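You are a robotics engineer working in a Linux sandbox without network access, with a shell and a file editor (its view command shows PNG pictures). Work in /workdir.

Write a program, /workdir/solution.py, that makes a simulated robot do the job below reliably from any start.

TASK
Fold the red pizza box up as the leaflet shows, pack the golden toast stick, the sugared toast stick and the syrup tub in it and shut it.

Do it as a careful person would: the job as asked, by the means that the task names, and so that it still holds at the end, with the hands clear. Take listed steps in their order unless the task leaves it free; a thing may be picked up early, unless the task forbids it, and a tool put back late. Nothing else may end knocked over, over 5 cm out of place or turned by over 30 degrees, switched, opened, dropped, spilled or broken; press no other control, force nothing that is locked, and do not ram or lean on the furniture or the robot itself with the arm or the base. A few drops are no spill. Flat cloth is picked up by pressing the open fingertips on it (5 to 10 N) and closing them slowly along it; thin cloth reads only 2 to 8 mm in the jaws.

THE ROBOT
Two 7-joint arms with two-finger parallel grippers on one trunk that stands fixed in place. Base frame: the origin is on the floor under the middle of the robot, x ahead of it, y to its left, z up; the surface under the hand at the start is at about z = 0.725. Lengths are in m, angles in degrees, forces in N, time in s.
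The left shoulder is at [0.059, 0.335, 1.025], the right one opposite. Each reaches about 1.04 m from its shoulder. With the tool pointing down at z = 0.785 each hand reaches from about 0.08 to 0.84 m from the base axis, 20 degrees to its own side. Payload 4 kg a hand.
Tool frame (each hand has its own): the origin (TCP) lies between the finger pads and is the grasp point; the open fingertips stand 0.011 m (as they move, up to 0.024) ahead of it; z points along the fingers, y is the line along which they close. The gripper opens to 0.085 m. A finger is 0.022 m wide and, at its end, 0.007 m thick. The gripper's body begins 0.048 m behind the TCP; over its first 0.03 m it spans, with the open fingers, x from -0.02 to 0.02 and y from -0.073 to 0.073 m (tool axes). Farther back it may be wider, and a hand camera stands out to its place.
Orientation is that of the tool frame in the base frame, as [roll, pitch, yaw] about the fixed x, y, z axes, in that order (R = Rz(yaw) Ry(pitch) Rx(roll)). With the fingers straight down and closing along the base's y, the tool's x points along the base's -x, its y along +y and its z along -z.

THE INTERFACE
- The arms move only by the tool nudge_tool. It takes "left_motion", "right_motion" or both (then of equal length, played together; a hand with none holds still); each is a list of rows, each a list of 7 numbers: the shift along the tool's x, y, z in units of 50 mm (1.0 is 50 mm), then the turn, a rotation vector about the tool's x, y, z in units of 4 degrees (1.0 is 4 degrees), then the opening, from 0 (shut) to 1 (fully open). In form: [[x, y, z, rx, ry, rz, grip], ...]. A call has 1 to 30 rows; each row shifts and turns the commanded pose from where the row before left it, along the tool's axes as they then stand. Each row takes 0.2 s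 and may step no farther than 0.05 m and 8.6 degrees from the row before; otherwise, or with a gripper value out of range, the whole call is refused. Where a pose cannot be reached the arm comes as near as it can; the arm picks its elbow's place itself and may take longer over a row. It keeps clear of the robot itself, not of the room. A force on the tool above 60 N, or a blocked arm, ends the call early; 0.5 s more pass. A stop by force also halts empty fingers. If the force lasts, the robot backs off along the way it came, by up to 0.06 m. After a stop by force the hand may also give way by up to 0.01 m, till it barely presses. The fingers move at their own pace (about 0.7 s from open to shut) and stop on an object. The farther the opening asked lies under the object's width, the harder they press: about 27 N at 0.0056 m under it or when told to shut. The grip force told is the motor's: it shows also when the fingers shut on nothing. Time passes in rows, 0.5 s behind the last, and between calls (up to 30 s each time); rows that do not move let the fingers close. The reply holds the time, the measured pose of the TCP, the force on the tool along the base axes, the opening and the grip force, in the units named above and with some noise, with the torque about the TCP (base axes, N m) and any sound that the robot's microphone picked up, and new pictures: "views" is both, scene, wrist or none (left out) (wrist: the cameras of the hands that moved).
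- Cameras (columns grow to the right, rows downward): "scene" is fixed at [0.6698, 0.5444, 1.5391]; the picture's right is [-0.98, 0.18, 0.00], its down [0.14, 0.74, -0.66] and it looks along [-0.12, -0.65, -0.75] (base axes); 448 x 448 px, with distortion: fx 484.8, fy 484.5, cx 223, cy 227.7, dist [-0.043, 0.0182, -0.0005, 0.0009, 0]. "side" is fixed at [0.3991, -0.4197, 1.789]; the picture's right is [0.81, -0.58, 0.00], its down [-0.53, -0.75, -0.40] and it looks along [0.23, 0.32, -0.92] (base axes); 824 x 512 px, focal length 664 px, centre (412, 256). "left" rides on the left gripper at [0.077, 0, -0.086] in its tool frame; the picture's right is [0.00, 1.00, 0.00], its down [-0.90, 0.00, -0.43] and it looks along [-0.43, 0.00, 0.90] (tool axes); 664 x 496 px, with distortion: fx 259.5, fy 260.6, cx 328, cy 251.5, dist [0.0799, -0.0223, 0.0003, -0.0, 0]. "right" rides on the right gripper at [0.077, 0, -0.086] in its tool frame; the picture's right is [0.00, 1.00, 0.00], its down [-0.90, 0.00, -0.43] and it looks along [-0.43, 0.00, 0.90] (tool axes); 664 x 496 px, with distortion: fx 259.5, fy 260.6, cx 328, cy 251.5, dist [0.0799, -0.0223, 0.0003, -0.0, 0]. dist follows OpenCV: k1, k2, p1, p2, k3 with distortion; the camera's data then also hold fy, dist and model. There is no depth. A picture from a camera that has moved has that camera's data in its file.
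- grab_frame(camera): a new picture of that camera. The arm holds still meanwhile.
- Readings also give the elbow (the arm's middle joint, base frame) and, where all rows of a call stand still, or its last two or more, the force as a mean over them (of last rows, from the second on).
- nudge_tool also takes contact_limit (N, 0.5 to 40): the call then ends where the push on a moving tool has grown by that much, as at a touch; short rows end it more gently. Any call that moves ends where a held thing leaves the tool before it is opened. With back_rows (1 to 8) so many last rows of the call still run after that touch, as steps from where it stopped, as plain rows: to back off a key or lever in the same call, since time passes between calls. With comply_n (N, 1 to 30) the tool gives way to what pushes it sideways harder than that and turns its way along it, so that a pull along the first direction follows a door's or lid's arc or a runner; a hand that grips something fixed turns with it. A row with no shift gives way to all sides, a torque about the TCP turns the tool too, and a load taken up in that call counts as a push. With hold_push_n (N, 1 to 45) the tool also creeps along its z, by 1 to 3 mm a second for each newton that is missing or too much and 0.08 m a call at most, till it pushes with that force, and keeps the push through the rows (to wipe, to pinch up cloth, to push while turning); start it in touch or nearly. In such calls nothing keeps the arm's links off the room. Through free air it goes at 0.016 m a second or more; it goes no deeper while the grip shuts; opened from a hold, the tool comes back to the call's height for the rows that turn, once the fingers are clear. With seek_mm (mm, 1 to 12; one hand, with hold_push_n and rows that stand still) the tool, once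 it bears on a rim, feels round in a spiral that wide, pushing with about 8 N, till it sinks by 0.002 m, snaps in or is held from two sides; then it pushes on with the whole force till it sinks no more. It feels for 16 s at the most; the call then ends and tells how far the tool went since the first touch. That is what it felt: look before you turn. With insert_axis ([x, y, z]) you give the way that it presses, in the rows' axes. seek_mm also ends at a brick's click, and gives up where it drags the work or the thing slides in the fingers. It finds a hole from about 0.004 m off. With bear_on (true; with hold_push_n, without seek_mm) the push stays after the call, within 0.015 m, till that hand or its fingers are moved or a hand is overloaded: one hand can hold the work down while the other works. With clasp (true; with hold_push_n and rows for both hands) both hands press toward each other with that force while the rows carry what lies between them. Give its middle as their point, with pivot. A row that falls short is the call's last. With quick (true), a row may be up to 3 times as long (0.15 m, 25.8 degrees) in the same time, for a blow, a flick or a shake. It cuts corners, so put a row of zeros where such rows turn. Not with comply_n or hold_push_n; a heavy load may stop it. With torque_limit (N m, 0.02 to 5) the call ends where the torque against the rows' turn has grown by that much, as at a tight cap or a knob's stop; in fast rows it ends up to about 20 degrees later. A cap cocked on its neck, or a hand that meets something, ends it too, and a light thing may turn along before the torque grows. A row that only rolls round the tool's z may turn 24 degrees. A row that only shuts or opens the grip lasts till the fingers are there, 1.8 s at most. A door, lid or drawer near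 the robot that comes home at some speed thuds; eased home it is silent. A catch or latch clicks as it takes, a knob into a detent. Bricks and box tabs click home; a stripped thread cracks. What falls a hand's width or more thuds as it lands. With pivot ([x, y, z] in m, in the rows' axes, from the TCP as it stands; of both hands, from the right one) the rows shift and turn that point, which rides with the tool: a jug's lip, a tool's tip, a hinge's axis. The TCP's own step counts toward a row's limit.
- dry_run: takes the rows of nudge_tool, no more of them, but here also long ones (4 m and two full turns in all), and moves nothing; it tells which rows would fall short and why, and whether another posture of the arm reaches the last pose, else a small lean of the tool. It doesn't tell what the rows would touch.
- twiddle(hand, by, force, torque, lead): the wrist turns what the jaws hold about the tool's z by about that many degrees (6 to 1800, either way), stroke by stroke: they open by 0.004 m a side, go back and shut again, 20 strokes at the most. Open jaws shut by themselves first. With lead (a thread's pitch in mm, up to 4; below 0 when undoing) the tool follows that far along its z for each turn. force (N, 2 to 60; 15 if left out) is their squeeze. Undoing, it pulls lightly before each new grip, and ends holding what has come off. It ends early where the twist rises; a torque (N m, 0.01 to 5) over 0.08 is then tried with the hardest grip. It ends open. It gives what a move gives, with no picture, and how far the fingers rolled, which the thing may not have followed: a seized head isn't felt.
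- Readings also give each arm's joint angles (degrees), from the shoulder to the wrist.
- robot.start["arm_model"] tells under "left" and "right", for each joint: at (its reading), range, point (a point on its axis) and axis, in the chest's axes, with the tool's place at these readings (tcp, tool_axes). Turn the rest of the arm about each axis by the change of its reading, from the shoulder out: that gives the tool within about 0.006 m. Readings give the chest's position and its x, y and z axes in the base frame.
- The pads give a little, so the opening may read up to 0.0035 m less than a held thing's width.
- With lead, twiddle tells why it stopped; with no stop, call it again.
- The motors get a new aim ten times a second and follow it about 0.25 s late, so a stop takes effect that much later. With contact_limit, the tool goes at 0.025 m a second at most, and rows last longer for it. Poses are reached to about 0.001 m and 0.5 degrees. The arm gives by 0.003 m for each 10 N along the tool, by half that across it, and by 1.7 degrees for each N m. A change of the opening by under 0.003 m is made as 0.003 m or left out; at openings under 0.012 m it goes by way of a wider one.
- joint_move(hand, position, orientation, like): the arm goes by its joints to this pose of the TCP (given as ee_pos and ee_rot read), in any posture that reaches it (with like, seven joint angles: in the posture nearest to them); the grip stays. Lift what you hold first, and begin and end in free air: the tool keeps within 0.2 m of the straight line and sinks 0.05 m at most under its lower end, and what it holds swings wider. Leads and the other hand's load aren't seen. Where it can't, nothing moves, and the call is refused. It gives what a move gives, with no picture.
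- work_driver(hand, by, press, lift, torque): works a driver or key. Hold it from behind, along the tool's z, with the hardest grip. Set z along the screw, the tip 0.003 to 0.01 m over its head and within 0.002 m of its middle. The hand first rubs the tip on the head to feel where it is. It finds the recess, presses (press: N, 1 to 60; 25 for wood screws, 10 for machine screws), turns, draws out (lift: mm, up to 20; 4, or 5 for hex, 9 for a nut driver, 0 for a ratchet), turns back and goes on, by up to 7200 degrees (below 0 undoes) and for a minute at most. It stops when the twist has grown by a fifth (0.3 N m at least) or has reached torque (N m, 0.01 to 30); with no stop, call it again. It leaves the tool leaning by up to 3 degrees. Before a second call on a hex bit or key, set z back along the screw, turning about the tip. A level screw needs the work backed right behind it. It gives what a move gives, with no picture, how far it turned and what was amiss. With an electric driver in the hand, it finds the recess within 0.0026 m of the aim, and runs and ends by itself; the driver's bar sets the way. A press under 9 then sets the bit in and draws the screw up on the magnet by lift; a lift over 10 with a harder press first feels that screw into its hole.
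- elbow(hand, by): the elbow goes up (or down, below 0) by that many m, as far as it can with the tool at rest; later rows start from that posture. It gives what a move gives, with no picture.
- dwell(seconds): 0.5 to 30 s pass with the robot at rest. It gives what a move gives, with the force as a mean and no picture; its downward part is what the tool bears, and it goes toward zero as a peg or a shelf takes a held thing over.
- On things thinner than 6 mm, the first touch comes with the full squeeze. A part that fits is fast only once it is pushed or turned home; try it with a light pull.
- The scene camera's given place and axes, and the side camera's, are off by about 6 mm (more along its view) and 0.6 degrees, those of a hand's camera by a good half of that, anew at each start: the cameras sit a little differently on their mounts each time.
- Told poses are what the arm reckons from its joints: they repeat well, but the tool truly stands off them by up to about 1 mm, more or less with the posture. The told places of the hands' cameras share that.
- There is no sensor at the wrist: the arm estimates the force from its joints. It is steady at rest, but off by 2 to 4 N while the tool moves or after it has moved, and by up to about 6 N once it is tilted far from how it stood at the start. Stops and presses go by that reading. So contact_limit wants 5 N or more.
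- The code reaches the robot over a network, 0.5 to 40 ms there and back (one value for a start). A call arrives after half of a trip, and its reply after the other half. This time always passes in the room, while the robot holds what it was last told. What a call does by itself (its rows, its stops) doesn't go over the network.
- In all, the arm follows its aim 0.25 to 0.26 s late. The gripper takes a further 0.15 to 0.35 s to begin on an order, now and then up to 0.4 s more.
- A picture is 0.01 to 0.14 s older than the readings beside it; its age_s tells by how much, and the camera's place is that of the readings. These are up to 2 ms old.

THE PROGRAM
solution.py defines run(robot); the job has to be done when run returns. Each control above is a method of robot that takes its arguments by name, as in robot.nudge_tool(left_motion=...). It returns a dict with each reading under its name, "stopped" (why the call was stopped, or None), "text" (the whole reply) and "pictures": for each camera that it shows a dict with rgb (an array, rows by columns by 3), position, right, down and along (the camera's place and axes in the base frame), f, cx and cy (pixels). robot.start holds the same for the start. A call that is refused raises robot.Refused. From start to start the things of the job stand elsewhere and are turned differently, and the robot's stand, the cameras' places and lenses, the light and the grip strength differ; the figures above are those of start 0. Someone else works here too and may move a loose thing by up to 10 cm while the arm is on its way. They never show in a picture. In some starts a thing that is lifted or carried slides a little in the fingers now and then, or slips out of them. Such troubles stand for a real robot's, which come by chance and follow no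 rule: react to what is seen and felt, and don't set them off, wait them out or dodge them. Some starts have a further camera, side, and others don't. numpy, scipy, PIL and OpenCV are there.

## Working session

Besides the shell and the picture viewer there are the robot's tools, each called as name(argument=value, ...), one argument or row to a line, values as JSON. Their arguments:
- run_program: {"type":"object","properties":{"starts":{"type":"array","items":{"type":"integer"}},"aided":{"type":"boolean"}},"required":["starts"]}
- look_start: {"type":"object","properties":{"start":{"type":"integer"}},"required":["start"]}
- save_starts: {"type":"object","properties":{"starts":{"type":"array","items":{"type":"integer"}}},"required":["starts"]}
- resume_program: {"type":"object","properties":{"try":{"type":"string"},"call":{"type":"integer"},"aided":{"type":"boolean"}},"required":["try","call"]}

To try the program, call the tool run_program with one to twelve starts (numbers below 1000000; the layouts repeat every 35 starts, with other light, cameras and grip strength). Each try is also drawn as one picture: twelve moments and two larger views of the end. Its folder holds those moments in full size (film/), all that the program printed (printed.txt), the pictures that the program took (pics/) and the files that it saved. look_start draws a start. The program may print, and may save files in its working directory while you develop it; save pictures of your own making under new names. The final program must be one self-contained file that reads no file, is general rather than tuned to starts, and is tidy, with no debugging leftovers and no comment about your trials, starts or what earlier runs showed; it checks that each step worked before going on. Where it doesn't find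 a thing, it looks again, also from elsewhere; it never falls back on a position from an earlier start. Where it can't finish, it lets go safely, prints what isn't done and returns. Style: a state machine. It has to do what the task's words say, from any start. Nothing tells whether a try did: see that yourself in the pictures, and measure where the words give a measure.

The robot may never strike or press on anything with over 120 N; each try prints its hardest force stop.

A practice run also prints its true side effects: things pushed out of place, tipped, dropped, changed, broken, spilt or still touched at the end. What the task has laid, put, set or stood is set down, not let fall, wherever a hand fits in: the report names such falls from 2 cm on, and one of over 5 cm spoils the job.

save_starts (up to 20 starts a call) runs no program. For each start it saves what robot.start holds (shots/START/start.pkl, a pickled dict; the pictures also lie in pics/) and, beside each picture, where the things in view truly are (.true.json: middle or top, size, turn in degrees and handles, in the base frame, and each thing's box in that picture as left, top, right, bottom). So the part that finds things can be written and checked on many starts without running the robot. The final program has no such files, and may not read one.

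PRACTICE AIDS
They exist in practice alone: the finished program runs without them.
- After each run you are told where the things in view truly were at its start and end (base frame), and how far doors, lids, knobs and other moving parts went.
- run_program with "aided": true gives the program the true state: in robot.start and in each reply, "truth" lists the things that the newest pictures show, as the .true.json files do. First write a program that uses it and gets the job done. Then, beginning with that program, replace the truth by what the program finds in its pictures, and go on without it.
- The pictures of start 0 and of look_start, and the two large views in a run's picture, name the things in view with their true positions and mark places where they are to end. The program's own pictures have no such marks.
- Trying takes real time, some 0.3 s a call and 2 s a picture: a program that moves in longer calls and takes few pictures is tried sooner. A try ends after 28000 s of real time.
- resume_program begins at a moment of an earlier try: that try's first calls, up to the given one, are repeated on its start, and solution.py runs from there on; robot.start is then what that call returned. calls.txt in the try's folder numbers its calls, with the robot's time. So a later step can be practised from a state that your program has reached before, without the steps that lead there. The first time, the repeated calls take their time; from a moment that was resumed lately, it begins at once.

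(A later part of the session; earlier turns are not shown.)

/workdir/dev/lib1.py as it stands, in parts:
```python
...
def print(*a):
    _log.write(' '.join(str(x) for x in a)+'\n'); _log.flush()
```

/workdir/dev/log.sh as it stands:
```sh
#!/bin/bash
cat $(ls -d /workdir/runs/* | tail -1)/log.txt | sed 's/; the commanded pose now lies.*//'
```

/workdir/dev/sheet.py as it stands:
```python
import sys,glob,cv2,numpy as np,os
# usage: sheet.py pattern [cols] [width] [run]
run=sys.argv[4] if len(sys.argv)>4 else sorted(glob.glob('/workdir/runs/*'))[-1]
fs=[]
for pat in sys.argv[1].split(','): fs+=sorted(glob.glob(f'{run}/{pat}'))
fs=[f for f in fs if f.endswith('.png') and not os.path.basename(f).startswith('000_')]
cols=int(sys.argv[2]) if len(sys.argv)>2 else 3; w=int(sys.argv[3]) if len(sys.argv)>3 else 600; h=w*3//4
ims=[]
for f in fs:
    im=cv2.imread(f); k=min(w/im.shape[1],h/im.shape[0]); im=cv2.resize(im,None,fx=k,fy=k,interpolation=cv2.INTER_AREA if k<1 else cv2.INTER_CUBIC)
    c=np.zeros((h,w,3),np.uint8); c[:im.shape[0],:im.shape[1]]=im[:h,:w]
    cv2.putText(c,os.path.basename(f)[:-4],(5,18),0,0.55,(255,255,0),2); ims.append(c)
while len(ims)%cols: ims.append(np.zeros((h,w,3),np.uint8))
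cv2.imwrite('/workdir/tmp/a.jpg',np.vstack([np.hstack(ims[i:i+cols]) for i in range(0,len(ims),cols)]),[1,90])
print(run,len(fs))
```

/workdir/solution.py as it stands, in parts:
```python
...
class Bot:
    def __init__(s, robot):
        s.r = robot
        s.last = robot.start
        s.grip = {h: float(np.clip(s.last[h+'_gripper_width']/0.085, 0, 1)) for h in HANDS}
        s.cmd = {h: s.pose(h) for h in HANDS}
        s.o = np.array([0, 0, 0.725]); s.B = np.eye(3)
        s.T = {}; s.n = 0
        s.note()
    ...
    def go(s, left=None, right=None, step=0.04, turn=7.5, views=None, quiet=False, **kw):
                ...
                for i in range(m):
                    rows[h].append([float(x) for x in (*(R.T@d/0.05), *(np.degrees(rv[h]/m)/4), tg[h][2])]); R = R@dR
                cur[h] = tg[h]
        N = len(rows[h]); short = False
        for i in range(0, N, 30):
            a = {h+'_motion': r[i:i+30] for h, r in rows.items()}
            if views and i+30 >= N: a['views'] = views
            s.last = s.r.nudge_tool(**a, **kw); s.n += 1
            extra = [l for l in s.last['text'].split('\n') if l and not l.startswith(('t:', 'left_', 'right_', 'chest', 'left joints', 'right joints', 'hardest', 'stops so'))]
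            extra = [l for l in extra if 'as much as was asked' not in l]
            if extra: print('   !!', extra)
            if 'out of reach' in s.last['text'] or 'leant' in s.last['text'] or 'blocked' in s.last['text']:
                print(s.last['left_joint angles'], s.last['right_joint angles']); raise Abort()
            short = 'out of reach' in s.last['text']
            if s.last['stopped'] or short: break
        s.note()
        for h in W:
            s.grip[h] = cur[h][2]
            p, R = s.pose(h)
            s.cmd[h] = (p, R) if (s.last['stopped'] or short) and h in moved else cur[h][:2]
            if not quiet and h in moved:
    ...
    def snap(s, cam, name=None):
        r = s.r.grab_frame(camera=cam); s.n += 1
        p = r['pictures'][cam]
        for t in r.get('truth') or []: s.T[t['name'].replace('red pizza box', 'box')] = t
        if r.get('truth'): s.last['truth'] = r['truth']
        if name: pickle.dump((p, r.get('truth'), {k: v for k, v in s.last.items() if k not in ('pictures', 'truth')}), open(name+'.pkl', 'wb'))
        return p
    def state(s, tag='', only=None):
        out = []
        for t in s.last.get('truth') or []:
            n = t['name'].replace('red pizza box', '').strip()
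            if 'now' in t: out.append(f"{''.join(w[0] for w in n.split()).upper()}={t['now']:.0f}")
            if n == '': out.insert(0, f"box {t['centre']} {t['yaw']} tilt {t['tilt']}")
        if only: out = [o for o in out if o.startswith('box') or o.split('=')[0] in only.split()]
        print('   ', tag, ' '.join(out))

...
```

View /workdir/start0/pics/000_side.png

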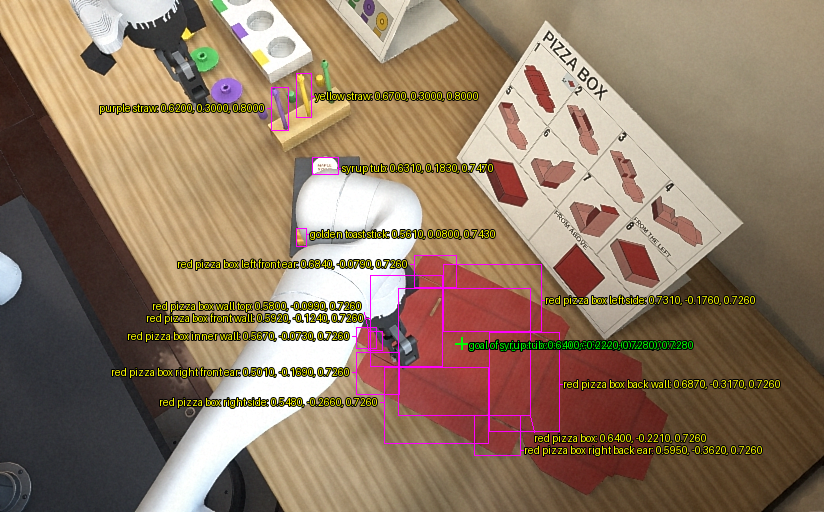

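```bash
cd /workdir; python3 - <<'E'
import json,glob,pickle,numpy as np
for s in range(35):
    T={}
    for f in glob.glob(f'shots/{s}/pics/*.true.json'):
        for t in json.load(open(f))['things']: T[t['name']]=t
    d=pickle.load(open(f'shots/{s}/start.pkl','rb'))
    b=T['red pizza box']
    g=lambda n: (T[n]['centre'][:2],T[n]['yaw']) if n in T else None
    print(s,b['centre'][:2],b['yaw']%360,g('golden toast stick'),g('syrup tub'),np.round(d['left_ee_pos'],2),np.round(d['right_ee_pos'],2))
print(d['arm_model']['left']['range'], d['arm_model']['right']['range'])
E
```

```text
0 [0.64, -0.221] 206.0 ([0.561, 0.08], -30.0) ([0.631, 0.183], -34.0) [0.49 0.24 1.05] [ 0.51 -0.18  0.97]
1 [0.494, -0.013] 50.0 ([0.529, 0.235], -90.0) ([0.654, 0.227], -94.0) [0.48 0.26 1.01] [ 0.46 -0.06  1.  ]
2 [0.667, -0.121] 147.0 ([0.572, 0.108], -68.0) ([0.691, 0.147], -72.0) [0.49 0.23 1.02] [ 0.52 -0.16  1.02]
3 [0.534, -0.013] 68.0 ([0.702, 0.221], 107.0) ([0.58, 0.194], 103.0) [0.49 0.39 1.06] [ 0.54 -0.09  1.  ]
4 [0.51, -0.131] 217.0 ([0.532, 0.176], -100.0) ([0.653, 0.147], -104.0) [0.49 0.23 1.01] [ 0.52 -0.16  1.03]
5 [0.655, -0.326] 81.0 ([0.648, 0.028], -83.0) ([0.772, 0.034], -87.0) [0.47 0.58 1.06] [ 0.6  -0.46  0.97]
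6 [0.552, -0.169] 74.0 ([0.611, 0.033], -60.0) ([0.723, 0.089], -64.0) [0.53 0.14 0.97] [ 0.49 -0.24  0.99]
7 [0.57, -0.15] 143.0 ([0.547, 0.172], -75.0) ([0.67, 0.195], -79.0) [0.49 0.24 1.01] [ 0.43 -0.16  1.06]
8 [0.648, -0.164] 168.0 ([0.728, 0.124], 97.0) ([0.603, 0.117], 93.0) [0.52 0.15 0.98] [ 0.49 -0.24  1.06]
9 [0.613, -0.119] 203.0 ([0.742, 0.112], 75.0) ([0.624, 0.154], 71.0) [0.42 0.18 1.07] [ 0.54 -0.24  0.99]
10 [0.588, -0.243] 198.0 ([0.608, 0.126], 100.0) ([0.484, 0.112], 96.0) [0.45 0.09 1.07] [ 0.49 -0.24  0.99]
11 [0.562, -0.142] 174.0 ([0.657, 0.131], 85.0) ([0.533, 0.15], 81.0) [0.52 0.26 1.01] [ 0.5  -0.22  1.  ]
12 [0.618, -0.195] 155.0 ([0.516, 0.18], -118.0) ([0.621, 0.113], -122.0) [0.48 0.25 1.  ] [ 0.44 -0.14  1.05]
13 [0.665, -0.09] 177.0 ([0.561, 0.198], -68.0) ([0.68, 0.237], -72.0) [0.55 0.34 1.  ] [ 0.5  -0.21  0.97]
14 [0.634, -0.205] 188.0 ([0.731, 0.132], 104.0) ([0.608, 0.11], 100.0) [0.52 0.17 0.97] [ 0.48 -0.25  0.99]
15 [0.663, -0.115] 159.0 ([0.63, 0.149], 111.0) ([0.51, 0.113], 107.0) [0.49 0.23 1.03] [ 0.52 -0.17  1.  ]
16 [0.574, -0.139] 116.0 ([0.626, 0.146], 92.0) ([0.501, 0.15], 88.0) [0.52 0.17 0.99] [ 0.42 -0.18  1.06]
17 [0.614, -0.132] 98.0 ([0.646, 0.162], 145.0) ([0.568, 0.064], 141.0) [0.48 0.25 1.04] [ 0.52 -0.17  1.04]
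18 [0.514, -0.193] 208.0 ([0.539, 0.106], -84.0) ([0.664, 0.111], -88.0) [0.5  0.21 1.02] [ 0.54 -0.32  0.97]
19 [0.569, -0.145] 144.0 ([0.663, 0.168], 96.0) ([0.538, 0.163], 92.0) [0.51 0.19 1.01] [ 0.43 -0.17  1.07]
20 [0.58, -0.239] 128.0 ([0.562, 0.051], -97.0) ([0.685, 0.027], -101.0) [0.53 0.1  1.01] [ 0.55 -0.3   0.99]
21 [0.499, -0.097] 118.0 ([0.517, 0.152], 81.0) ([0.395, 0.179], 77.0) [0.46 0.29 1.06] [ 0.52 -0.16  1.03]
22 [0.661, -0.177] 158.0 ([0.487, 0.059], 40.0) ([0.413, 0.159], 36.0) [0.51 0.18 0.96] [ 0.47 -0.27  1.04]
23 [0.622, -0.107] 217.0 ([0.675, 0.185], 77.0) ([0.556, 0.22], 73.0) [0.5  0.33 0.97] [ 0.51 -0.19  0.96]
24 [0.56, -0.15] 91.0 ([0.433, 0.119], -69.0) ([0.553, 0.156], -73.0) [0.5  0.22 1.02] [ 0.57 -0.27  0.97]
25 [0.529, -0.072] 75.0 ([0.835, 0.09], 86.0) ([0.712, 0.108], 82.0) [0.5  0.21 1.02] [ 0.49 -0.23  0.99]
26 [0.563, -0.149] 183.0 ([0.529, 0.118], -84.0) ([0.654, 0.122], -88.0) [0.53 0.26 0.96] [ 0.57 -0.25  0.96]
27 [0.562, -0.105] 77.0 ([0.661, 0.204], 109.0) ([0.54, 0.172], 105.0) [0.48 0.25 1.01] [ 0.53 -0.12  0.97]
28 [0.7, -0.317] 175.0 ([0.585, 0.035], 1.0) ([0.591, 0.16], -3.0) [0.44 0.13 1.07] [ 0.54 -0.32  0.97]
29 [0.573, -0.261] 118.0 ([0.65, 0.071], 69.0) ([0.537, 0.122], 65.0) [0.54 0.09 1.02] [ 0.47 -0.34  1.06]
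30 [0.544, -0.133] 215.0 ([0.645, 0.232], 141.0) ([0.559, 0.141], 137.0) [0.49 0.23 1.05] [ 0.51 -0.19  1.01]
31 [0.661, -0.166] 185.0 ([0.671, 0.149], -79.0) ([0.795, 0.165], -83.0) [0.5  0.21 0.99] [ 0.49 -0.23  1.04]
32 [0.525, -0.084] 66.0 ([0.581, 0.173], -94.0) ([0.705, 0.156], -98.0) [0.53 0.36 1.07] [ 0.44 -0.12  1.06]
33 [0.561, -0.149] 157.0 ([0.592, 0.138], 111.0) ([0.473, 0.1], 107.0) [0.48 0.25 1.06] [ 0.51 -0.18  1.02]
34 [0.505, -0.013] 99.0 ([0.558, 0.221], -68.0) ([0.677, 0.26], -72.0) [0.5  0.37 0.99] [ 0.53 -0.12  0.97]
[[-175.0, 175.0], [-126.0, 126.0], [-175.0, 175.0], [2.0, 145.0], [-175.0, 175.0], [-117.0, 117.0], [-175.0, 175.0]] [[-175.0, 175.0], [-126.0, 126.0], [-175.0, 175.0], [2.0, 145.0], [-175.0, 175.0], [-117.0, 117.0], [-175.0, 175.0]]
```

```bash
cd /workdir; cat > dev/lib2.py <<'E'
import numpy as np, cv2, pickle, time
from scipy.spatial.transform import Rotation as Rot

def rpy(v): return Rot.from_euler('xyz', v, degrees=True).as_matrix()
def Rz(a): return Rot.from_euler('z', a, degrees=True).as_matrix()
def Ry(a): return Rot.from_euler('y', a, degrees=True).as_matrix()
def Rx(a): return Rot.from_euler('x', a, degrees=True).as_matrix()
def sind(a): return np.sin(np.radians(a))
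def cosd(a): return np.cos(np.radians(a))
def wrap(a, mid=0): return (a - mid + 180) % 360 - 180 + mid
DOWN = np.diag([-1., 1., -1.])
np.set_printoptions(precision=4, suppress=True, linewidth=160)
HANDS = ('left', 'right')
MID = {'left': 330., 'right': 30.}
TABLE = 725.

def tipz(g):
    return 24.2 - 57 + np.sqrt(57**2 - (g*42.5 - 6)**2)

class Pose:
    """TCP place (mm, base frame), camera azimuth, lean (rotation vector, degrees) and opening."""
    def __init__(s, p, az, lean, g):
        s.p, s.az, s.lean, s.g = np.array(p, float), float(az), np.array(lean, float), float(g)
        s.R = Rot.from_rotvec(s.lean, degrees=True).as_matrix() @ Rz(s.az - 180) @ DOWN
    @staticmethod
    def of(p, R, g, mid):
        u = -R[:, 2]; ax = np.cross([0, 0, 1], u); n = np.linalg.norm(ax)
        lean = ax/max(n, 1e-9)*np.degrees(np.arctan2(n, u[2]))
        x = Rot.from_rotvec(-lean, degrees=True).apply(R[:, 0])
        return Pose(p, wrap(np.degrees(np.arctan2(x[1], x[0])), mid), lean, g)
    def mix(s, o, t):
        return Pose(s.p + (o.p - s.p)*t, s.az + (o.az - s.az)*t, s.lean + (o.lean - s.lean)*t, o.g)
    def but(s, dp=(0, 0, 0), g=None):
        return Pose(s.p + dp, s.az, s.lean, s.g if g is None else g)

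class Frame:
    def __init__(s, x, y, yaw):
        s.o = np.array([x, y, TABLE]); s.yaw = yaw; s.R = Rz(yaw)
    def out(s, p): return s.o + np.asarray(p, float) @ s.R.T
    def into(s, p): return (np.asarray(p, float) - s.o) @ s.R
    def pose(s, tip, cam, lean=0, toward=0, g=0, at=(0, 0, 0)):
        t = toward + s.yaw
        q = Pose((0, 0, 0), cam + s.yaw, lean*np.array([-sind(t), cosd(t), 0]), g)
        q.p = s.out(tip) - q.R @ (np.array(at, float) + [0, 0, tipz(g)])
        return q
WORLD = Frame(0, 0, 0)

class Abort(Exception): pass
def run(robot):
    try: main(robot)
    except Abort: print('ABORT')

class Bot:
    def __init__(s, robot):
        s.r = robot
        s.last = robot.start
        s.cmd = {h: s.measured(h, float(np.clip(s.last[h+'_gripper_width']/0.085, 0, 1))) for h in HANDS}
        s.F = WORLD
        s.T = {}; s.n = 0
        s.note()
    def note(s):
        for t in s.last.get('truth') or []: s.T[t['name'].replace('red pizza box', 'box')] = t
    def true_frame(s):
        t = s.T['box']; s.F = Frame(t['centre'][0]*1000, t['centre'][1]*1000, t['yaw'] % 360); return s.F
    def measured(s, h, g=None):
        return Pose.of(np.array(s.last[h+'_ee_pos'])*1000, rpy(s.last[h+'_ee_rot']), s.cmd[h].g if g is None else g, MID[h])
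    def tip(s, h, at=(0, 0, 0)):
        q = s.measured(h)
        return s.F.into(q.p + q.R @ (np.array(at, float) + [0, 0, tipz(q.g)]))
    def force(s, h): return np.array(s.last[h+'_force']) @ s.F.R
    def go(s, left=None, right=None, step=45, turn=8, views=None, quiet=False, **kw):
        W = {h: w for h, w in (('left', left), ('right', right)) if w}
        moved = list(W)
        for h in HANDS: W.setdefault(h, [s.cmd[h]])
        cur = dict(s.cmd)
        rows = {h: [] for h in W}
        for k in range(max(len(w) for w in W.values())):
            tg = {h: W[h][min(k, len(W[h])-1)] for h in W}
            tg = {h: Pose(t.p, wrap(t.az, MID[h]), t.lean, t.g) for h, t in tg.items()}
            m = 1
            for h in W:
                a, t = cur[h], tg[h]
                dl = np.linalg.norm(t.lean - a.lean); da = abs(t.az - a.az)
                m = max(m, np.linalg.norm(t.p - a.p)/step, da/(2.5*turn) if dl < 1e-6 else np.hypot(dl, da)/turn*1.05)
            m = int(np.ceil(m))
            for h in W:
                a = cur[h]
                for i in range(m):
                    n = cur[h].mix(tg[h], (i+1)/m)
                    rows[h].append([float(x) for x in (*(a.R.T @ (n.p - a.p)/50), *(Rot.from_matrix(a.R.T @ n.R).as_rotvec(degrees=True)/4), n.g)]); a = n
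                cur[h] = tg[h]
        N = len(rows[h])
        for i in range(0, N, 30):
            a = {h+'_motion': r[i:i+30] for h, r in rows.items()}
            if views and i+30 >= N: a['views'] = views
            s.last = s.r.nudge_tool(**a, **kw); s.n += 1
            s.check()
            if s.last['stopped']: break
        s.note()
        for h in W:
            q = s.measured(h, cur[h].g)
            s.cmd[h] = q if s.last['stopped'] else cur[h]
            if not quiet and h in moved: s.show(h, cur[h])
        return s.last
    def show(s, h, t):
        q = s.measured(h)
        print(f'[{s.n}]', h[0], 'tip', s.tip(h).round(1), 'err', ((q.p-t.p)@s.F.R).round(1), round(np.degrees(Rot.from_matrix(q.R.T@t.R).magnitude()),1), 'F', s.force(h).round(1), 'w', round(s.last[h+'_gripper_width']*1000, 1), 'q', np.round(s.last[h+'_joint angles']).astype(int).tolist())
    def check(s):
        extra = [l for l in s.last['text'].split('\n') if l and not l.startswith(('t:', 'left_', 'right_', 'chest', 'left joints', 'right joints', 'hardest', 'stops so'))]
        extra = [l for l in extra if 'as much as was asked' not in l]
        if extra: print('   !!', extra)
        if 'out of reach' in s.last['text'] or 'leant' in s.last['text'] or 'blocked' in s.last['text']:
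            print(s.last['left_joint angles'], s.last['right_joint angles']); raise Abort()
    def snap(s, cam, name=None):
        r = s.r.grab_frame(camera=cam); s.n += 1
        p = r['pictures'][cam]
        for t in r.get('truth') or []: s.T[t['name'].replace('red pizza box', 'box')] = t
        if r.get('truth'): s.last['truth'] = r['truth']
        if name: pickle.dump((p, r.get('truth'), {k: v for k, v in s.last.items() if k not in ('pictures', 'truth')}), open(name+'.pkl', 'wb'))
        return p
    def state(s, tag='', only=None):
        out = []
        for t in s.last.get('truth') or []:
            n = t['name'].replace('red pizza box', '').strip()
            if 'now' in t: out.append(f"{''.join(w[0] for w in n.split()).upper()}={t['now']:.0f}")
            if n == '': out.insert(0, f"box {t['centre']} {t['yaw']} tilt {t['tilt']}")
        if only: out = [o for o in out if o.startswith('box') or o.split('=')[0] in only.split()]
        print('   ', tag, ' '.join(out))

_log = open('log.txt', 'w')
def print(*a):
    _log.write(' '.join(str(x) for x in a)+'\n'); _log.flush()
E
cat > dev/e4.py <<'E'
def main(robot):
    b = Bot(robot); F = b.true_frame(); b.state()
    cam = 0   # box frame
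    b.go(left=[WORLD.pose((480, 330, 280), 180, g=1)], right=[F.pose((0,0,120), cam, g=1), F.pose((0,0,10), cam, g=1)])
    b.go(right=[F.pose((0,0,-2), cam, g=1)]); b.state('', 'x')
    G = Frame(530, -150, 91)
    b.go(right=[G.pose((0,0,-2), cam, g=1)], step=10); b.state('shift', 'x')
    for yaw in (120, 150, 180):
        G = Frame(530, -150, yaw)
        b.go(right=[G.pose((0,0,-2), cam, g=1)], step=10, turn=3); b.state(yaw, 'x'); print(b.last['right_ft_torque'])
    b.go(right=[G.pose((0,0,-8), cam, g=1)]); b.state('', 'x')
    G = Frame(530, -200, 180)
    b.go(right=[G.pose((0,0,-8), cam, g=1)], step=10); b.state('shift', 'x')
    b.go(right=[G.pose((0,0,100), cam, g=1)]); b.state('', 'x')
E
cat dev/lib2.py dev/e4.py > solution.py
```

```text
(no output)
```

run_program(
  starts=[24],
  aided=true,
)

```text
start 24: the program crashed; ended at 0 s after 1 calls; force stops 0; side effects: none; picture: runs/014_start24/film.png
truly, at the start (base frame, m): red pizza box middle [0.56, -0.15, 0.726], turned 91.0 degrees; golden toast stick middle [0.433, 0.119, 0.743], turned -69.0 degrees; red pizza box inside top [0.558, -0.15, 0.728], turned 91.0 degrees; sugared toast stick middle [0.491, 0.137, 0.743], turned -78.0 degrees; syrup tub middle [0.553, 0.156, 0.747], turned -73.0 degrees; red pizza box left side middle [0.562, -0.253, 0.726], turned to -0.0 degrees (shut 90.0, open 0.0); purple straw middle [0.57, 0.35, 0.8], turned 0.0 degrees; red pizza box left front ear middle [0.669, -0.25, 0.726], turned to -0.0 degrees (shut 90.0, open 0.0); red pizza box left back ear middle [0.455, -0.254, 0.726], turned to 0.0 degrees (shut 90.0, open 0.0); yellow straw middle [0.62, 0.35, 0.8], turned 0.0 degrees; red pizza box front wall middle [0.667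, -0.148, 0.726], turned to -0.0 degrees (shut 90.0, open 0.0); red pizza box back wall middle [0.452, -0.152, 0.726], turned to -0.0 degrees (shut 90.0, open 0.0); serving slate middle [0.495, 0.138, 0.729], turned -73.0 degrees; red pizza box wall top middle [0.696, -0.148, 0.726], turned to -0.0 degrees (shut 90.0, open 0.0); green straw middle [0.67, 0.35, 0.8], turned 0.0 degrees; red pizza box inner wall middle [0.724, -0.147, 0.726], turned to 0.0 degrees (shut 90.0, open 0.0)
truly, at the end (base frame, m): red pizza box middle [0.56, -0.15, 0.726], turned 91.0 degrees; golden toast stick middle [0.433, 0.119, 0.743], turned -69.0 degrees; red pizza box inside top [0.558, -0.15, 0.728], turned 91.0 degrees; sugared toast stick middle [0.491, 0.137, 0.743], turned -78.0 degrees; syrup tub middle [0.553, 0.156, 0.747], turned -73.0 degrees; red pizza box left side middle [0.562, -0.253, 0.726], turned to -0.0 degrees (shut 90.0, open 0.0); purple straw middle [0.57, 0.35, 0.8], turned 0.0 degrees; red pizza box left front ear middle [0.669, -0.25, 0.726], turned to -0.0 degrees (shut 90.0, open 0.0); red pizza box left back ear middle [0.455, -0.254, 0.726], turned to 0.0 degrees (shut 90.0, open 0.0); yellow straw middle [0.62, 0.35, 0.8], turned 0.0 degrees; red pizza box front wall middle [0.667, -0.148, 0.726], turned to -0.0 degrees (shut 90.0, open 0.0); red pizza box back wall middle [0.452, -0.152, 0.726], turned to -0.0 degrees (shut 90.0, open 0.0); serving slate middle [0.495, 0.138, 0.729], turned -73.0 degrees; red pizza box wall top middle [0.696, -0.148, 0.726], turned to -0.0 degrees (shut 90.0, open 0.0); green straw middle [0.67, 0.35, 0.8], turned 0.0 degrees; red pizza box inner wall middle [0.724, -0.147, 0.726], turned to 0.0 degrees (shut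 90.0, open 0.0)
truly, parts that move: red pizza box left side turns from 90 (shut) to 0 (open) degrees: -0 at the start, -0 to -0 on the way, -0 at the end; red pizza box left front ear turns from 90 (shut) to 0 (open) degrees: -0 at the start, -0 to -0 on the way, -0 at the end; red pizza box left back ear turns from 90 (shut) to 0 (open) degrees: 0 at the start, 0 to 0 on the way, 0 at the end; red pizza box front wall turns from 90 (shut) to 0 (open) degrees: -0 at the start, -0 to -0 on the way, -0 at the end; red pizza box back wall turns from 90 (shut) to 0 (open) degrees: -0 at the start, -0 to -0 on the way, -0 at the end; red pizza box wall top turns from 90 (shut) to 0 (open) degrees: -0 at the start, -0 to -0 on the way, -0 at the end; red pizza box inner wall turns from 90 (shut) to 0 (open) degrees: 0 at the start, 0 to 0 on the way, 0 at the end
Traceback (most recent call last):
  File "solution.py", line 50, in run
    try: main(robot)
         ~~~~^^^^^^^
  File "solution.py", line 136, in main
    b.go(left=[WORLD.pose((480, 330, 280), 180, g=1)], right=[F.pose((0,0,120), cam, g=1), F.pose((0,0,10), cam, g=1)])
    ~~~~^^^^^^^^^^^^^^^^^^^^^^^^^^^^^^^^^^^^^^^^^^^^^^^^^^^^^^^^^^^^^^^^^^^^^^^^^^^^^^^^^^^^^^^^^^^^^^^^^^^^^^^^^^^^^^^
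  File "solution.py", line 96, in go
    s.last = s.r.nudge_tool(**a, **kw); s.n += 1
             ~~~~~~~~~~~~~~^^^^^^^^^^^
Refused: row 1 steps farther than a row can; nothing moved
```

```bash
cd /workdir; dev/log.sh
```

```text
     box [0.56, -0.15, 0.726] 91.0 tilt 0 LS=-0 LFE=-0 LBE=0 FW=-0 BW=-0 WT=-0 IW=0
```

```bash
cd /workdir; python3 - <<'E'
s=open('dev/lib2.py').read()
s=s.replace("da/(2.5*turn) if dl < 1e-6 else np.hypot(dl, da)/turn*1.05)","np.hypot(dl, da)/turn*1.05)")
s=s.replace("""    try: main(robot)
    except Abort: print('ABORT')""","""    try: main(robot)
    except Abort: print('ABORT')
    except Exception:
        import traceback; print(traceback.format_exc())""")
open('dev/lib2.py','w').write(s)
E
cat dev/lib2.py dev/e4.py > solution.py
```

```text
(no output)
```

run_program(
  starts=[24],
  aided=true,
)

```text
start 24: the program ran to its end; ended at 17 s after 9 calls; force stops 0; side effects: none; picture: runs/015_start24/film.png
truly, at the start (base frame, m): red pizza box middle [0.56, -0.15, 0.726], turned 91.0 degrees; golden toast stick middle [0.433, 0.119, 0.743], turned -69.0 degrees; red pizza box inside top [0.558, -0.15, 0.728], turned 91.0 degrees; sugared toast stick middle [0.491, 0.137, 0.743], turned -78.0 degrees; syrup tub middle [0.553, 0.156, 0.747], turned -73.0 degrees; red pizza box left side middle [0.562, -0.253, 0.726], turned to -0.0 degrees (shut 90.0, open 0.0); purple straw middle [0.57, 0.35, 0.8], turned 0.0 degrees; red pizza box left front ear middle [0.669, -0.25, 0.726], turned to -0.0 degrees (shut 90.0, open 0.0); red pizza box left back ear middle [0.455, -0.254, 0.726], turned to 0.0 degrees (shut 90.0, open 0.0); yellow straw middle [0.62, 0.35, 0.8], turned 0.0 degrees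; red pizza box front wall middle [0.667, -0.148, 0.726], turned to -0.0 degrees (shut 90.0, open 0.0); red pizza box back wall middle [0.452, -0.152, 0.726], turned to -0.0 degrees (shut 90.0, open 0.0); serving slate middle [0.495, 0.138, 0.729], turned -73.0 degrees; red pizza box wall top middle [0.696, -0.148, 0.726], turned to -0.0 degrees (shut 90.0, open 0.0); green straw middle [0.67, 0.35, 0.8], turned 0.0 degrees; red pizza box inner wall middle [0.724, -0.147, 0.726], turned to 0.0 degrees (shut 90.0, open 0.0)
truly, at the end (base frame, m): red pizza box middle [0.544, -0.186, 0.726], turned 90.0 degrees; golden toast stick middle [0.433, 0.119, 0.743], turned -69.0 degrees; red pizza box inside top [0.542, -0.186, 0.728], turned 90.0 degrees; sugared toast stick middle [0.491, 0.137, 0.743], turned -78.0 degrees; syrup tub middle [0.553, 0.156, 0.747], turned -73.0 degrees; red pizza box left side middle [0.544, -0.288, 0.727], turned to 0.2 degrees (shut 90.0, open 0.0); red pizza box back wall middle [0.437, -0.186, 0.726], turned to -0.0 degrees (shut 90.0, open 0.0); red pizza box right side middle [0.544, -0.084, 0.727], turned to 0.2 degrees (shut 90.0, open 0.0); red pizza box front wall middle [0.651, -0.186, 0.727], turned to 0.1 degrees (shut 90.0, open 0.0); red pizza box left back ear middle [0.437, -0.288, 0.727], turned to 0.2 degrees (shut 90.0, open 0.0); red pizza box right back ear middle [0.438, -0.084, 0.727], turned to 0.2 degrees (shut 90.0, open 0.0); red pizza box left front ear middle [0.651, -0.288, 0.727], turned to -0.0 degrees (shut 90.0, open 0.0); red pizza box wall top middle [0.68, -0.187, 0.727], turned to -0.0 degrees (shut 90.0, open 0.0); red pizza box right front ear middle [0.652, -0.084, 0.727], turned to -0.0 degrees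 (shut 90.0, open 0.0); red pizza box inner wall middle [0.709, -0.187, 0.727], turned to -0.0 degrees (shut 90.0, open 0.0); red pizza box lid middle [0.335, -0.185, 0.726], turned to 0.0 degrees (shut 90.0, open 0.0)
truly, parts that move: red pizza box left side turns from 90 (shut) to 0 (open) degrees: -0 at the start, -0 to 0.2 on the way, 0.2 at the end; red pizza box left front ear turns from 90 (shut) to 0 (open) degrees: -0 at the start, -0 to -0 on the way, -0 at the end; red pizza box left back ear turns from 90 (shut) to 0 (open) degrees: 0 at the start, 0 to 0.2 on the way, 0.2 at the end; red pizza box front wall turns from 90 (shut) to 0 (open) degrees: -0 at the start, -0 to 0.1 on the way, 0.1 at the end; red pizza box back wall turns from 90 (shut) to 0 (open) degrees: -0 at the start, -0 to 0.1 on the way, -0 at the end; red pizza box wall top turns from 90 (shut) to 0 (open) degrees: -0 at the start, -0 to -0 on the way, -0 at the end; red pizza box inner wall turns from 90 (shut) to 0 (open) degrees: 0 at the start, 0 to 0 on the way, -0 at the end; red pizza box right side turns from 90 (shut) to 0 (open) degrees: -0 at the start, -0 to 0.2 on the way, 0.2 at the end
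```

```bash
cd /workdir; dev/log.sh
```

```text
     box [0.56, -0.15, 0.726] 91.0 tilt 0 LS=-0 LFE=-0 LBE=0 FW=-0 BW=-0 WT=-0 IW=0
[1] l tip [481.4  71.5 280.3] err [ 0.1 -0.1  0.3] 0.1 F [-0.1 -0.2  0. ] w 85.1 q [-27, 21, -37, 91, 13, 73, 168]
[1] r tip [ 0.5 -0.6  9.9] err [ 0.5 -0.6 -0.1] 0.1 F [-1.2  0.2 -0.7] w 85.1 q [3, 55, -30, 88, 34, 47, 45]
[2] r tip [ 0.1 -0.7  2.5] err [ 0.1 -0.7  4.5] 0.1 F [-1.6  2.5  8.2] w 85.7 q [3, 56, -29, 88, 34, 46, 45]
     box [0.56, -0.15, 0.726] 91.0 tilt 0
[3] r tip [ 1.1 26.2  2.1] err [ 0.5 -3.6  4.1] 0.9 F [-0.9 -2.9  4.6] w 86.5 q [4, 53, -28, 94, 36, 41, 41]
    shift box [0.546, -0.15, 0.726] 91.0 tilt 0
[4] r tip [ 1.3 28.   2.3] err [ 0.8 -1.9  4.3] 0.6 F [0.6 0.6 6.3] w 86.0 q [0, 55, -35, 94, 42, 45, 65]
    120 box [0.546, -0.149, 0.726] 91.0 tilt 0
[-0.07, -0.12, -0.08]
[5] r tip [ 1.3 28.1  2.4] err [ 0.8 -1.9  4.4] 0.4 F [ 0.3 -1.6  6.2] w 85.7 q [-3, 58, -42, 93, 49, 48, 91]
    150 box [0.546, -0.149, 0.726] 92.0 tilt 0
[0.07, 0.03, -0.1]
[6] r tip [ 1.6 28.   2.4] err [ 1.1 -1.9  4.4] 0.6 F [-0.  -1.3  7.1] w 85.7 q [-6, 60, -48, 94, 55, 51, 116]
    180 box [0.545, -0.149, 0.726] 92.0 tilt 0
[0.05, 0.02, -0.21]
[7] r tip [ 1.7 28.   2. ] err [ 1.2 -1.9 10. ] 0.6 F [-1.9  1.9 18.5] w 86.0 q [-6, 61, -48, 94, 56, 52, 116]
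     box [0.545, -0.149, 0.726] 92.0 tilt 0
[8] r tip [-42.2  28.1   1.3] err [ 7.  -2.6  9.3] 1.5 F [ 8.1  1.6 16.5] w 86.8 q [-13, 60, -49, 97, 56, 50, 120]
    shift box [0.545, -0.184, 0.726] 90.0 tilt 0
[9] r tip [-49.5  30.6 100.3] err [-0.  -0.2  0.3] 0.2 F [-0.5 -0.5 -0.1] w 85.1 q [-16, 51, -55, 94, 47, 61, 126]
     box [0.544, -0.186, 0.726] 90.0 tilt 0
```

```bash
cd /workdir; cat > dev/e4.py <<'E'
def main(robot):
    b = Bot(robot); F = b.true_frame(); b.state('', 'x')
    b.go(left=[WORLD.pose((480, 330, 280), 180, g=1)], right=[F.pose((0,0,120), 0, g=0)], quiet=True)
    for g, lean, z, step in ((0, 0, -6, 10), (0, 0, -6, 30), (0, 25, -6, 10), (0.5, 0, -6, 10)):
        F = b.true_frame()
        b.go(right=[F.pose((0,0,12), 0, lean, 90, g=g)]*3+[F.pose((0,0,z), 0, lean, 90, g=g)]); b.state((g,lean,z,step), 'x')
        for x in (-40, -80, -40, 0):
            b.go(right=[F.pose((x,0,z), 0, lean, 90, g=g)], step=step); b.state('', 'x')
        b.go(right=[F.pose((0,0,20), 0, lean, 90, g=g)], quiet=True)
    F = b.true_frame()
    c = np.array([-101., -106, 0]); cam = -45; g = 0.62
    b.go(right=[F.pose(c+[0,0,15], cam, g=g)]*3+[F.pose(c+[0,0,-7], cam, g=g)]); b.state('ear', 'x')
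    for d in (15, 30, 45):
        G = Frame(F.o[0], F.o[1], F.yaw+d)
        b.go(right=[G.pose(c+[0,0,-7], cam, g=g)], step=10, turn=4); b.state(d, 'x'); print(b.last['right_ft_torque'])
    b.go(right=[G.pose(c+[0,0,100], cam, g=g)]); b.state('', 'x')
E
cat dev/lib2.py dev/e4.py > solution.py
```

```text
(no output)
```

run_program(
  starts=[24],
  aided=true,
)

```text
start 24: the program ran to its end; ended at 44 s after 30 calls; force stops 0; side effects: none; picture: runs/016_start24/film.png
truly, at the start (base frame, m): red pizza box middle [0.56, -0.15, 0.726], turned 91.0 degrees; golden toast stick middle [0.433, 0.119, 0.743], turned -69.0 degrees; red pizza box inside top [0.558, -0.15, 0.728], turned 91.0 degrees; sugared toast stick middle [0.491, 0.137, 0.743], turned -78.0 degrees; syrup tub middle [0.553, 0.156, 0.747], turned -73.0 degrees; red pizza box left side middle [0.562, -0.253, 0.726], turned to -0.0 degrees (shut 90.0, open 0.0); purple straw middle [0.57, 0.35, 0.8], turned 0.0 degrees; red pizza box left front ear middle [0.669, -0.25, 0.726], turned to -0.0 degrees (shut 90.0, open 0.0); red pizza box left back ear middle [0.455, -0.254, 0.726], turned to 0.0 degrees (shut 90.0, open 0.0); yellow straw middle [0.62, 0.35, 0.8], turned 0.0 degrees; red pizza box front wall middle [0.667, -0.148, 0.726], turned to -0.0 degrees (shut 90.0, open 0.0); red pizza box back wall middle [0.452, -0.152, 0.726], turned to -0.0 degrees (shut 90.0, open 0.0); serving slate middle [0.495, 0.138, 0.729], turned -73.0 degrees; red pizza box wall top middle [0.696, -0.148, 0.726], turned to -0.0 degrees (shut 90.0, open 0.0); green straw middle [0.67, 0.35, 0.8], turned 0.0 degrees; red pizza box inner wall middle [0.724, -0.147, 0.726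], turned to 0.0 degrees (shut 90.0, open 0.0)
truly, at the end (base frame, m): red pizza box middle [0.587, -0.149, 0.727], turned 119.0 degrees; golden toast stick middle [0.433, 0.119, 0.743], turned -69.0 degrees; red pizza box inside top [0.586, -0.15, 0.728], turned 119.0 degrees; sugared toast stick middle [0.491, 0.137, 0.743], turned -78.0 degrees; syrup tub middle [0.553, 0.156, 0.747], turned -73.0 degrees; red pizza box left front ear middle [0.731, -0.185, 0.727], turned to -0.0 degrees (shut 90.0, open 0.0); red pizza box front wall middle [0.681, -0.097, 0.727], turned to 0.0 degrees (shut 90.0, open 0.0); red pizza box wall top middle [0.706, -0.082, 0.727], turned to 0.0 degrees (shut 90.0, open 0.0); red pizza box inner wall middle [0.731, -0.068, 0.727], turned to 0.0 degrees (shut 90.0, open 0.0); red pizza box left side middle [0.638, -0.238, 0.727], turned to -0.0 degrees (shut 90.0, open 0.0); pizza box leaflet middle [0.897, -0.022, 0.858], turned -89.0 degrees; red pizza box right front ear middle [0.631, -0.008, 0.727], turned to 0.3 degrees (shut 90.0, open 0.0); purple straw middle [0.57, 0.35, 0.8], turned 0.0 degrees; red pizza box right side middle [0.537, -0.06, 0.727], turned to 0.5 degrees (shut 90.0, open 0.0); red pizza box left back ear middle [0.544, -0.29, 0.727], turned to 0.6 degrees (shut 90.0, open 0.0); yellow straw middle [0.62, 0.35, 0.8], turned 0.0 degrees
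truly, parts that move: red pizza box left side turns from 90 (shut) to 0 (open) degrees: -0 at the start, -0 to 0.7 on the way, -0 at the end; red pizza box left front ear turns from 90 (shut) to 0 (open) degrees: -0 at the start, -0 to 0.2 on the way, -0 at the end; red pizza box left back ear turns from 90 (shut) to 0 (open) degrees: 0 at the start, 0 to 0.6 on the way, 0.6 at the end; red pizza box front wall turns from 90 (shut) to 0 (open) degrees: -0 at the start, -0 to 0.1 on the way, 0 at the end; red pizza box back wall turns from 90 (shut) to 0 (open) degrees: -0 at the start, -0 to 0.1 on the way, -0 at the end; red pizza box wall top turns from 90 (shut) to 0 (open) degrees: -0 at the start, -0 to -0 on the way, 0 at the end; red pizza box inner wall turns from 90 (shut) to 0 (open) degrees: 0 at the start, 0 to 0 on the way, 0 at the end; red pizza box right side turns from 90 (shut) to 0 (open) degrees: -0 at the start, -0 to 0.6 on the way, 0.5 at the end
```

```bash
cd /workdir; dev/log.sh | cut -c1-100
```

```text
     box [0.56, -0.15, 0.726] 91.0 tilt 0
[2] r tip [ 0.1 -0.6  2.7] err [ 0.1 -0.5  8.7] 0.3 F [-2.5  4.7 15.5] w 0.0 q [3, 54, -30, 88, 34, 
    (0, 0, -6, 10) box [0.56, -0.15, 0.726] 91.0 tilt 0
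[3] r tip [-33.   -3.    2.8] err [ 6.7 -2.7  8.8] 0.9 F [ 6.9 -1.4  7. ] w 0.0 q [-2, 54, -30, 90, 
     box [0.563, -0.174, 0.726] 90.0 tilt 0
[4] r tip [-74.8  -3.4   2.7] err [ 5.  -3.1  8.7] 0.9 F [ 5.2  0.3 14.6] w 0.0 q [-6, 53, -30, 92, 
     box [0.565, -0.205, 0.726] 88.0 tilt 0
[5] r tip [-42.8  -3.5   2.7] err [-2.7 -3.3  8.7] 0.6 F [-7.1 -0.1 14.2] w 0.0 q [-2, 53, -29, 90, 
     box [0.565, -0.182, 0.726] 89.0 tilt 0
[6] r tip [-3.7 -3.7  2.7] err [-3.6 -3.4  8.7] 0.7 F [-6.8 -0.8 15.5] w 0.0 q [3, 54, -29, 88, 34, 
     box [0.565, -0.153, 0.726] 91.0 tilt 0
[8] r tip [-0.7 -0.5  2.8] err [-0.7 -0.4  8.8] 0.3 F [-1.4  5.5 16.7] w 0.0 q [3, 54, -29, 87, 33, 
    (0, 0, -6, 30) box [0.564, -0.153, 0.726] 91.0 tilt 0
[9] r tip [-34.4  -2.8   2.8] err [ 5.5 -2.5  8.8] 0.8 F [ 5.8 -0.4 16.6] w 0.0 q [-2, 54, -31, 89, 
     box [0.567, -0.177, 0.726] 89.0 tilt 0
[10] r tip [-74.1  -3.5   2.9] err [ 5.7 -3.2  8.9] 0.9 F [ 5.3 -0.4 13.9] w 0.0 q [-7, 53, -31, 91,
     box [0.569, -0.207, 0.726] 87.0 tilt 0
[11] r tip [-45.8  -3.9   2.7] err [-5.6 -3.6  8.7] 0.8 F [-7.5  1.5 15.6] w 0.0 q [-2, 54, -30, 89,
     box [0.57, -0.188, 0.726] 88.0 tilt 0
[12] r tip [-3.2 -3.8  2.8] err [-3.1 -3.5  8.8] 0.8 F [-6.2 -0.6 13.3] w 0.0 q [2, 55, -30, 87, 34,
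     box [0.57, -0.155, 0.726] 90.0 tilt 0
[14] r tip [-0.3 -0.2  3.4] err [-0.3 -0.1  9.4] 0.5 F [-1.9  5.3 17. ] w 0.0 q [40, 46, 21, 115, 56
    (0, 25, -6, 10) box [0.57, -0.155, 0.726] 90.0 tilt 0
[15] r tip [-32.5  -2.8   3.8] err [ 7.2 -2.6  9.7] 1.0 F [ 7.4 -0.2 15. ] w 0.0 q [38, 46, 25, 118,
     box [0.573, -0.178, 0.726] 89.0 tilt 0
[16] r tip [-73.2  -2.8   3.6] err [ 6.4 -2.5  9.5] 1.3 F [ 6.4  0.2 15.1] w 0.0 q [36, 47, 31, 121,
     box [0.576, -0.211, 0.726] 87.0 tilt 0
[17] r tip [-44.8  -2.5   3.4] err [-4.6 -2.3  9.3] 1.0 F [-6.   1.4 17.3] w 0.0 q [39, 46, 27, 118,
     box [0.576, -0.188, 0.726] 88.0 tilt 0
[18] r tip [-4.6 -3.   3.7] err [-4.4 -2.7  9.6] 1.0 F [-6.9 -0.5 17.3] w 0.0 q [40, 46, 22, 115, 57
     box [0.578, -0.157, 0.726] 89.0 tilt 0
[20] r tip [ 0.1 -1.1  2.4] err [ 0.  -1.1  8.4] 0.2 F [-1.1  3.8 13.5] w 42.8 q [1, 56, -32, 84, 35
    (0.5, 0, -6, 10) box [0.577, -0.155, 0.726] 89.0 tilt 0
[21] r tip [-34.1  -2.2   2.7] err [ 5.7 -2.   8.7] 0.8 F [ 5.8 -0.4 11.8] w 42.8 q [-3, 55, -32, 87
     box [0.579, -0.186, 0.726] 88.0 tilt 0
[22] r tip [-74.8  -3.1   2.5] err [ 5.  -2.9  8.5] 0.7 F [ 4.8 -0.  12.4] w 43.1 q [-8, 55, -32, 89
     box [0.58, -0.222, 0.726] 85.0 tilt 0
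[23] r tip [-43.6  -3.9   2. ] err [-3.4 -3.7  8. ] 0.7 F [-5.1  0.8 13.6] w 43.7 q [-3, 55, -31, 87
     box [0.582, -0.196, 0.726] 86.0 tilt 0
[24] r tip [-3.1 -3.5  1.5] err [-3.  -3.3  7.5] 0.7 F [-6.1  0.6 10.5] w 44.0 q [2, 56, -31, 84, 35
     box [0.583, -0.162, 0.726] 88.0 tilt 0
[26] r tip [-101.  -107.1    2.9] err [-0.  -1.   9.9] 0.3 F [-2.6  4.4 14.9] w 52.1 q [-4, 63, -22,
    ear box [0.583, -0.162, 0.727] 88.0 tilt 0
   !! ['stopped in row 3 (right hand): the held thing left the tool; the commanded pose is now the m
[27] r tip [ -91.2 -118.9    3.3] err [-21.2   9.7  10.3] 8.3 F [ 1.2 -0.4  2.9] w 50.7 q [-3, 65, -
    15 box [0.585, -0.163, 0.727] 95.0 tilt 0
[-0.23, 0.16, -0.04]
[28] r tip [ -38.5 -144.6    2.3] err [-3.9 -2.2  9.3] 0.5 F [-5.5  3.7 16. ] w 53.2 q [2, 71, -28, 
    30 box [0.589, -0.155, 0.727] 108.0 tilt 0
[-0.21, -0.12, 0.07]
[29] r tip [  -0.6 -149.7    1.8] err [-3.9 -3.2  8.8] 0.9 F [-5.3  1.3 12. ] w 53.5 q [6, 73, -29, 
    45 box [0.588, -0.15, 0.727] 119.0 tilt 0
[-0.13, -0.32, 0.03]
[30] r tip [   3.4 -145.8   98.8] err [-0.   0.5 -1.2] 0.3 F [-0.1  1.6 -1.2] w 51.2 q [7, 67, -30, 
     box [0.587, -0.149, 0.727] 119.0 tilt 0
```

```bash
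cd /workdir; ls runs/016_start24/film runs/013_start24/film; python3 dev/sheet.py 'film/05*,film/09*' 2 800 runs/013_start24
```

```text
runs/013_start24/film:
00_0s.png
01_7s.png
02_13s.png
03_13s.png
04_19s.png
05_26s.png
06_32s.png
07_40s.png
08_47s.png
09_47s.png
10_52s.png
11_52s.png

runs/016_start24/film:
00_0s.png
01_6s.png
02_6s.png
03_11s.png
04_16s.png
05_22s.png
06_22s.png
07_28s.png
08_34s.png
09_39s.png
10_39s.png
11_44s.png
runs/013_start24 2
```

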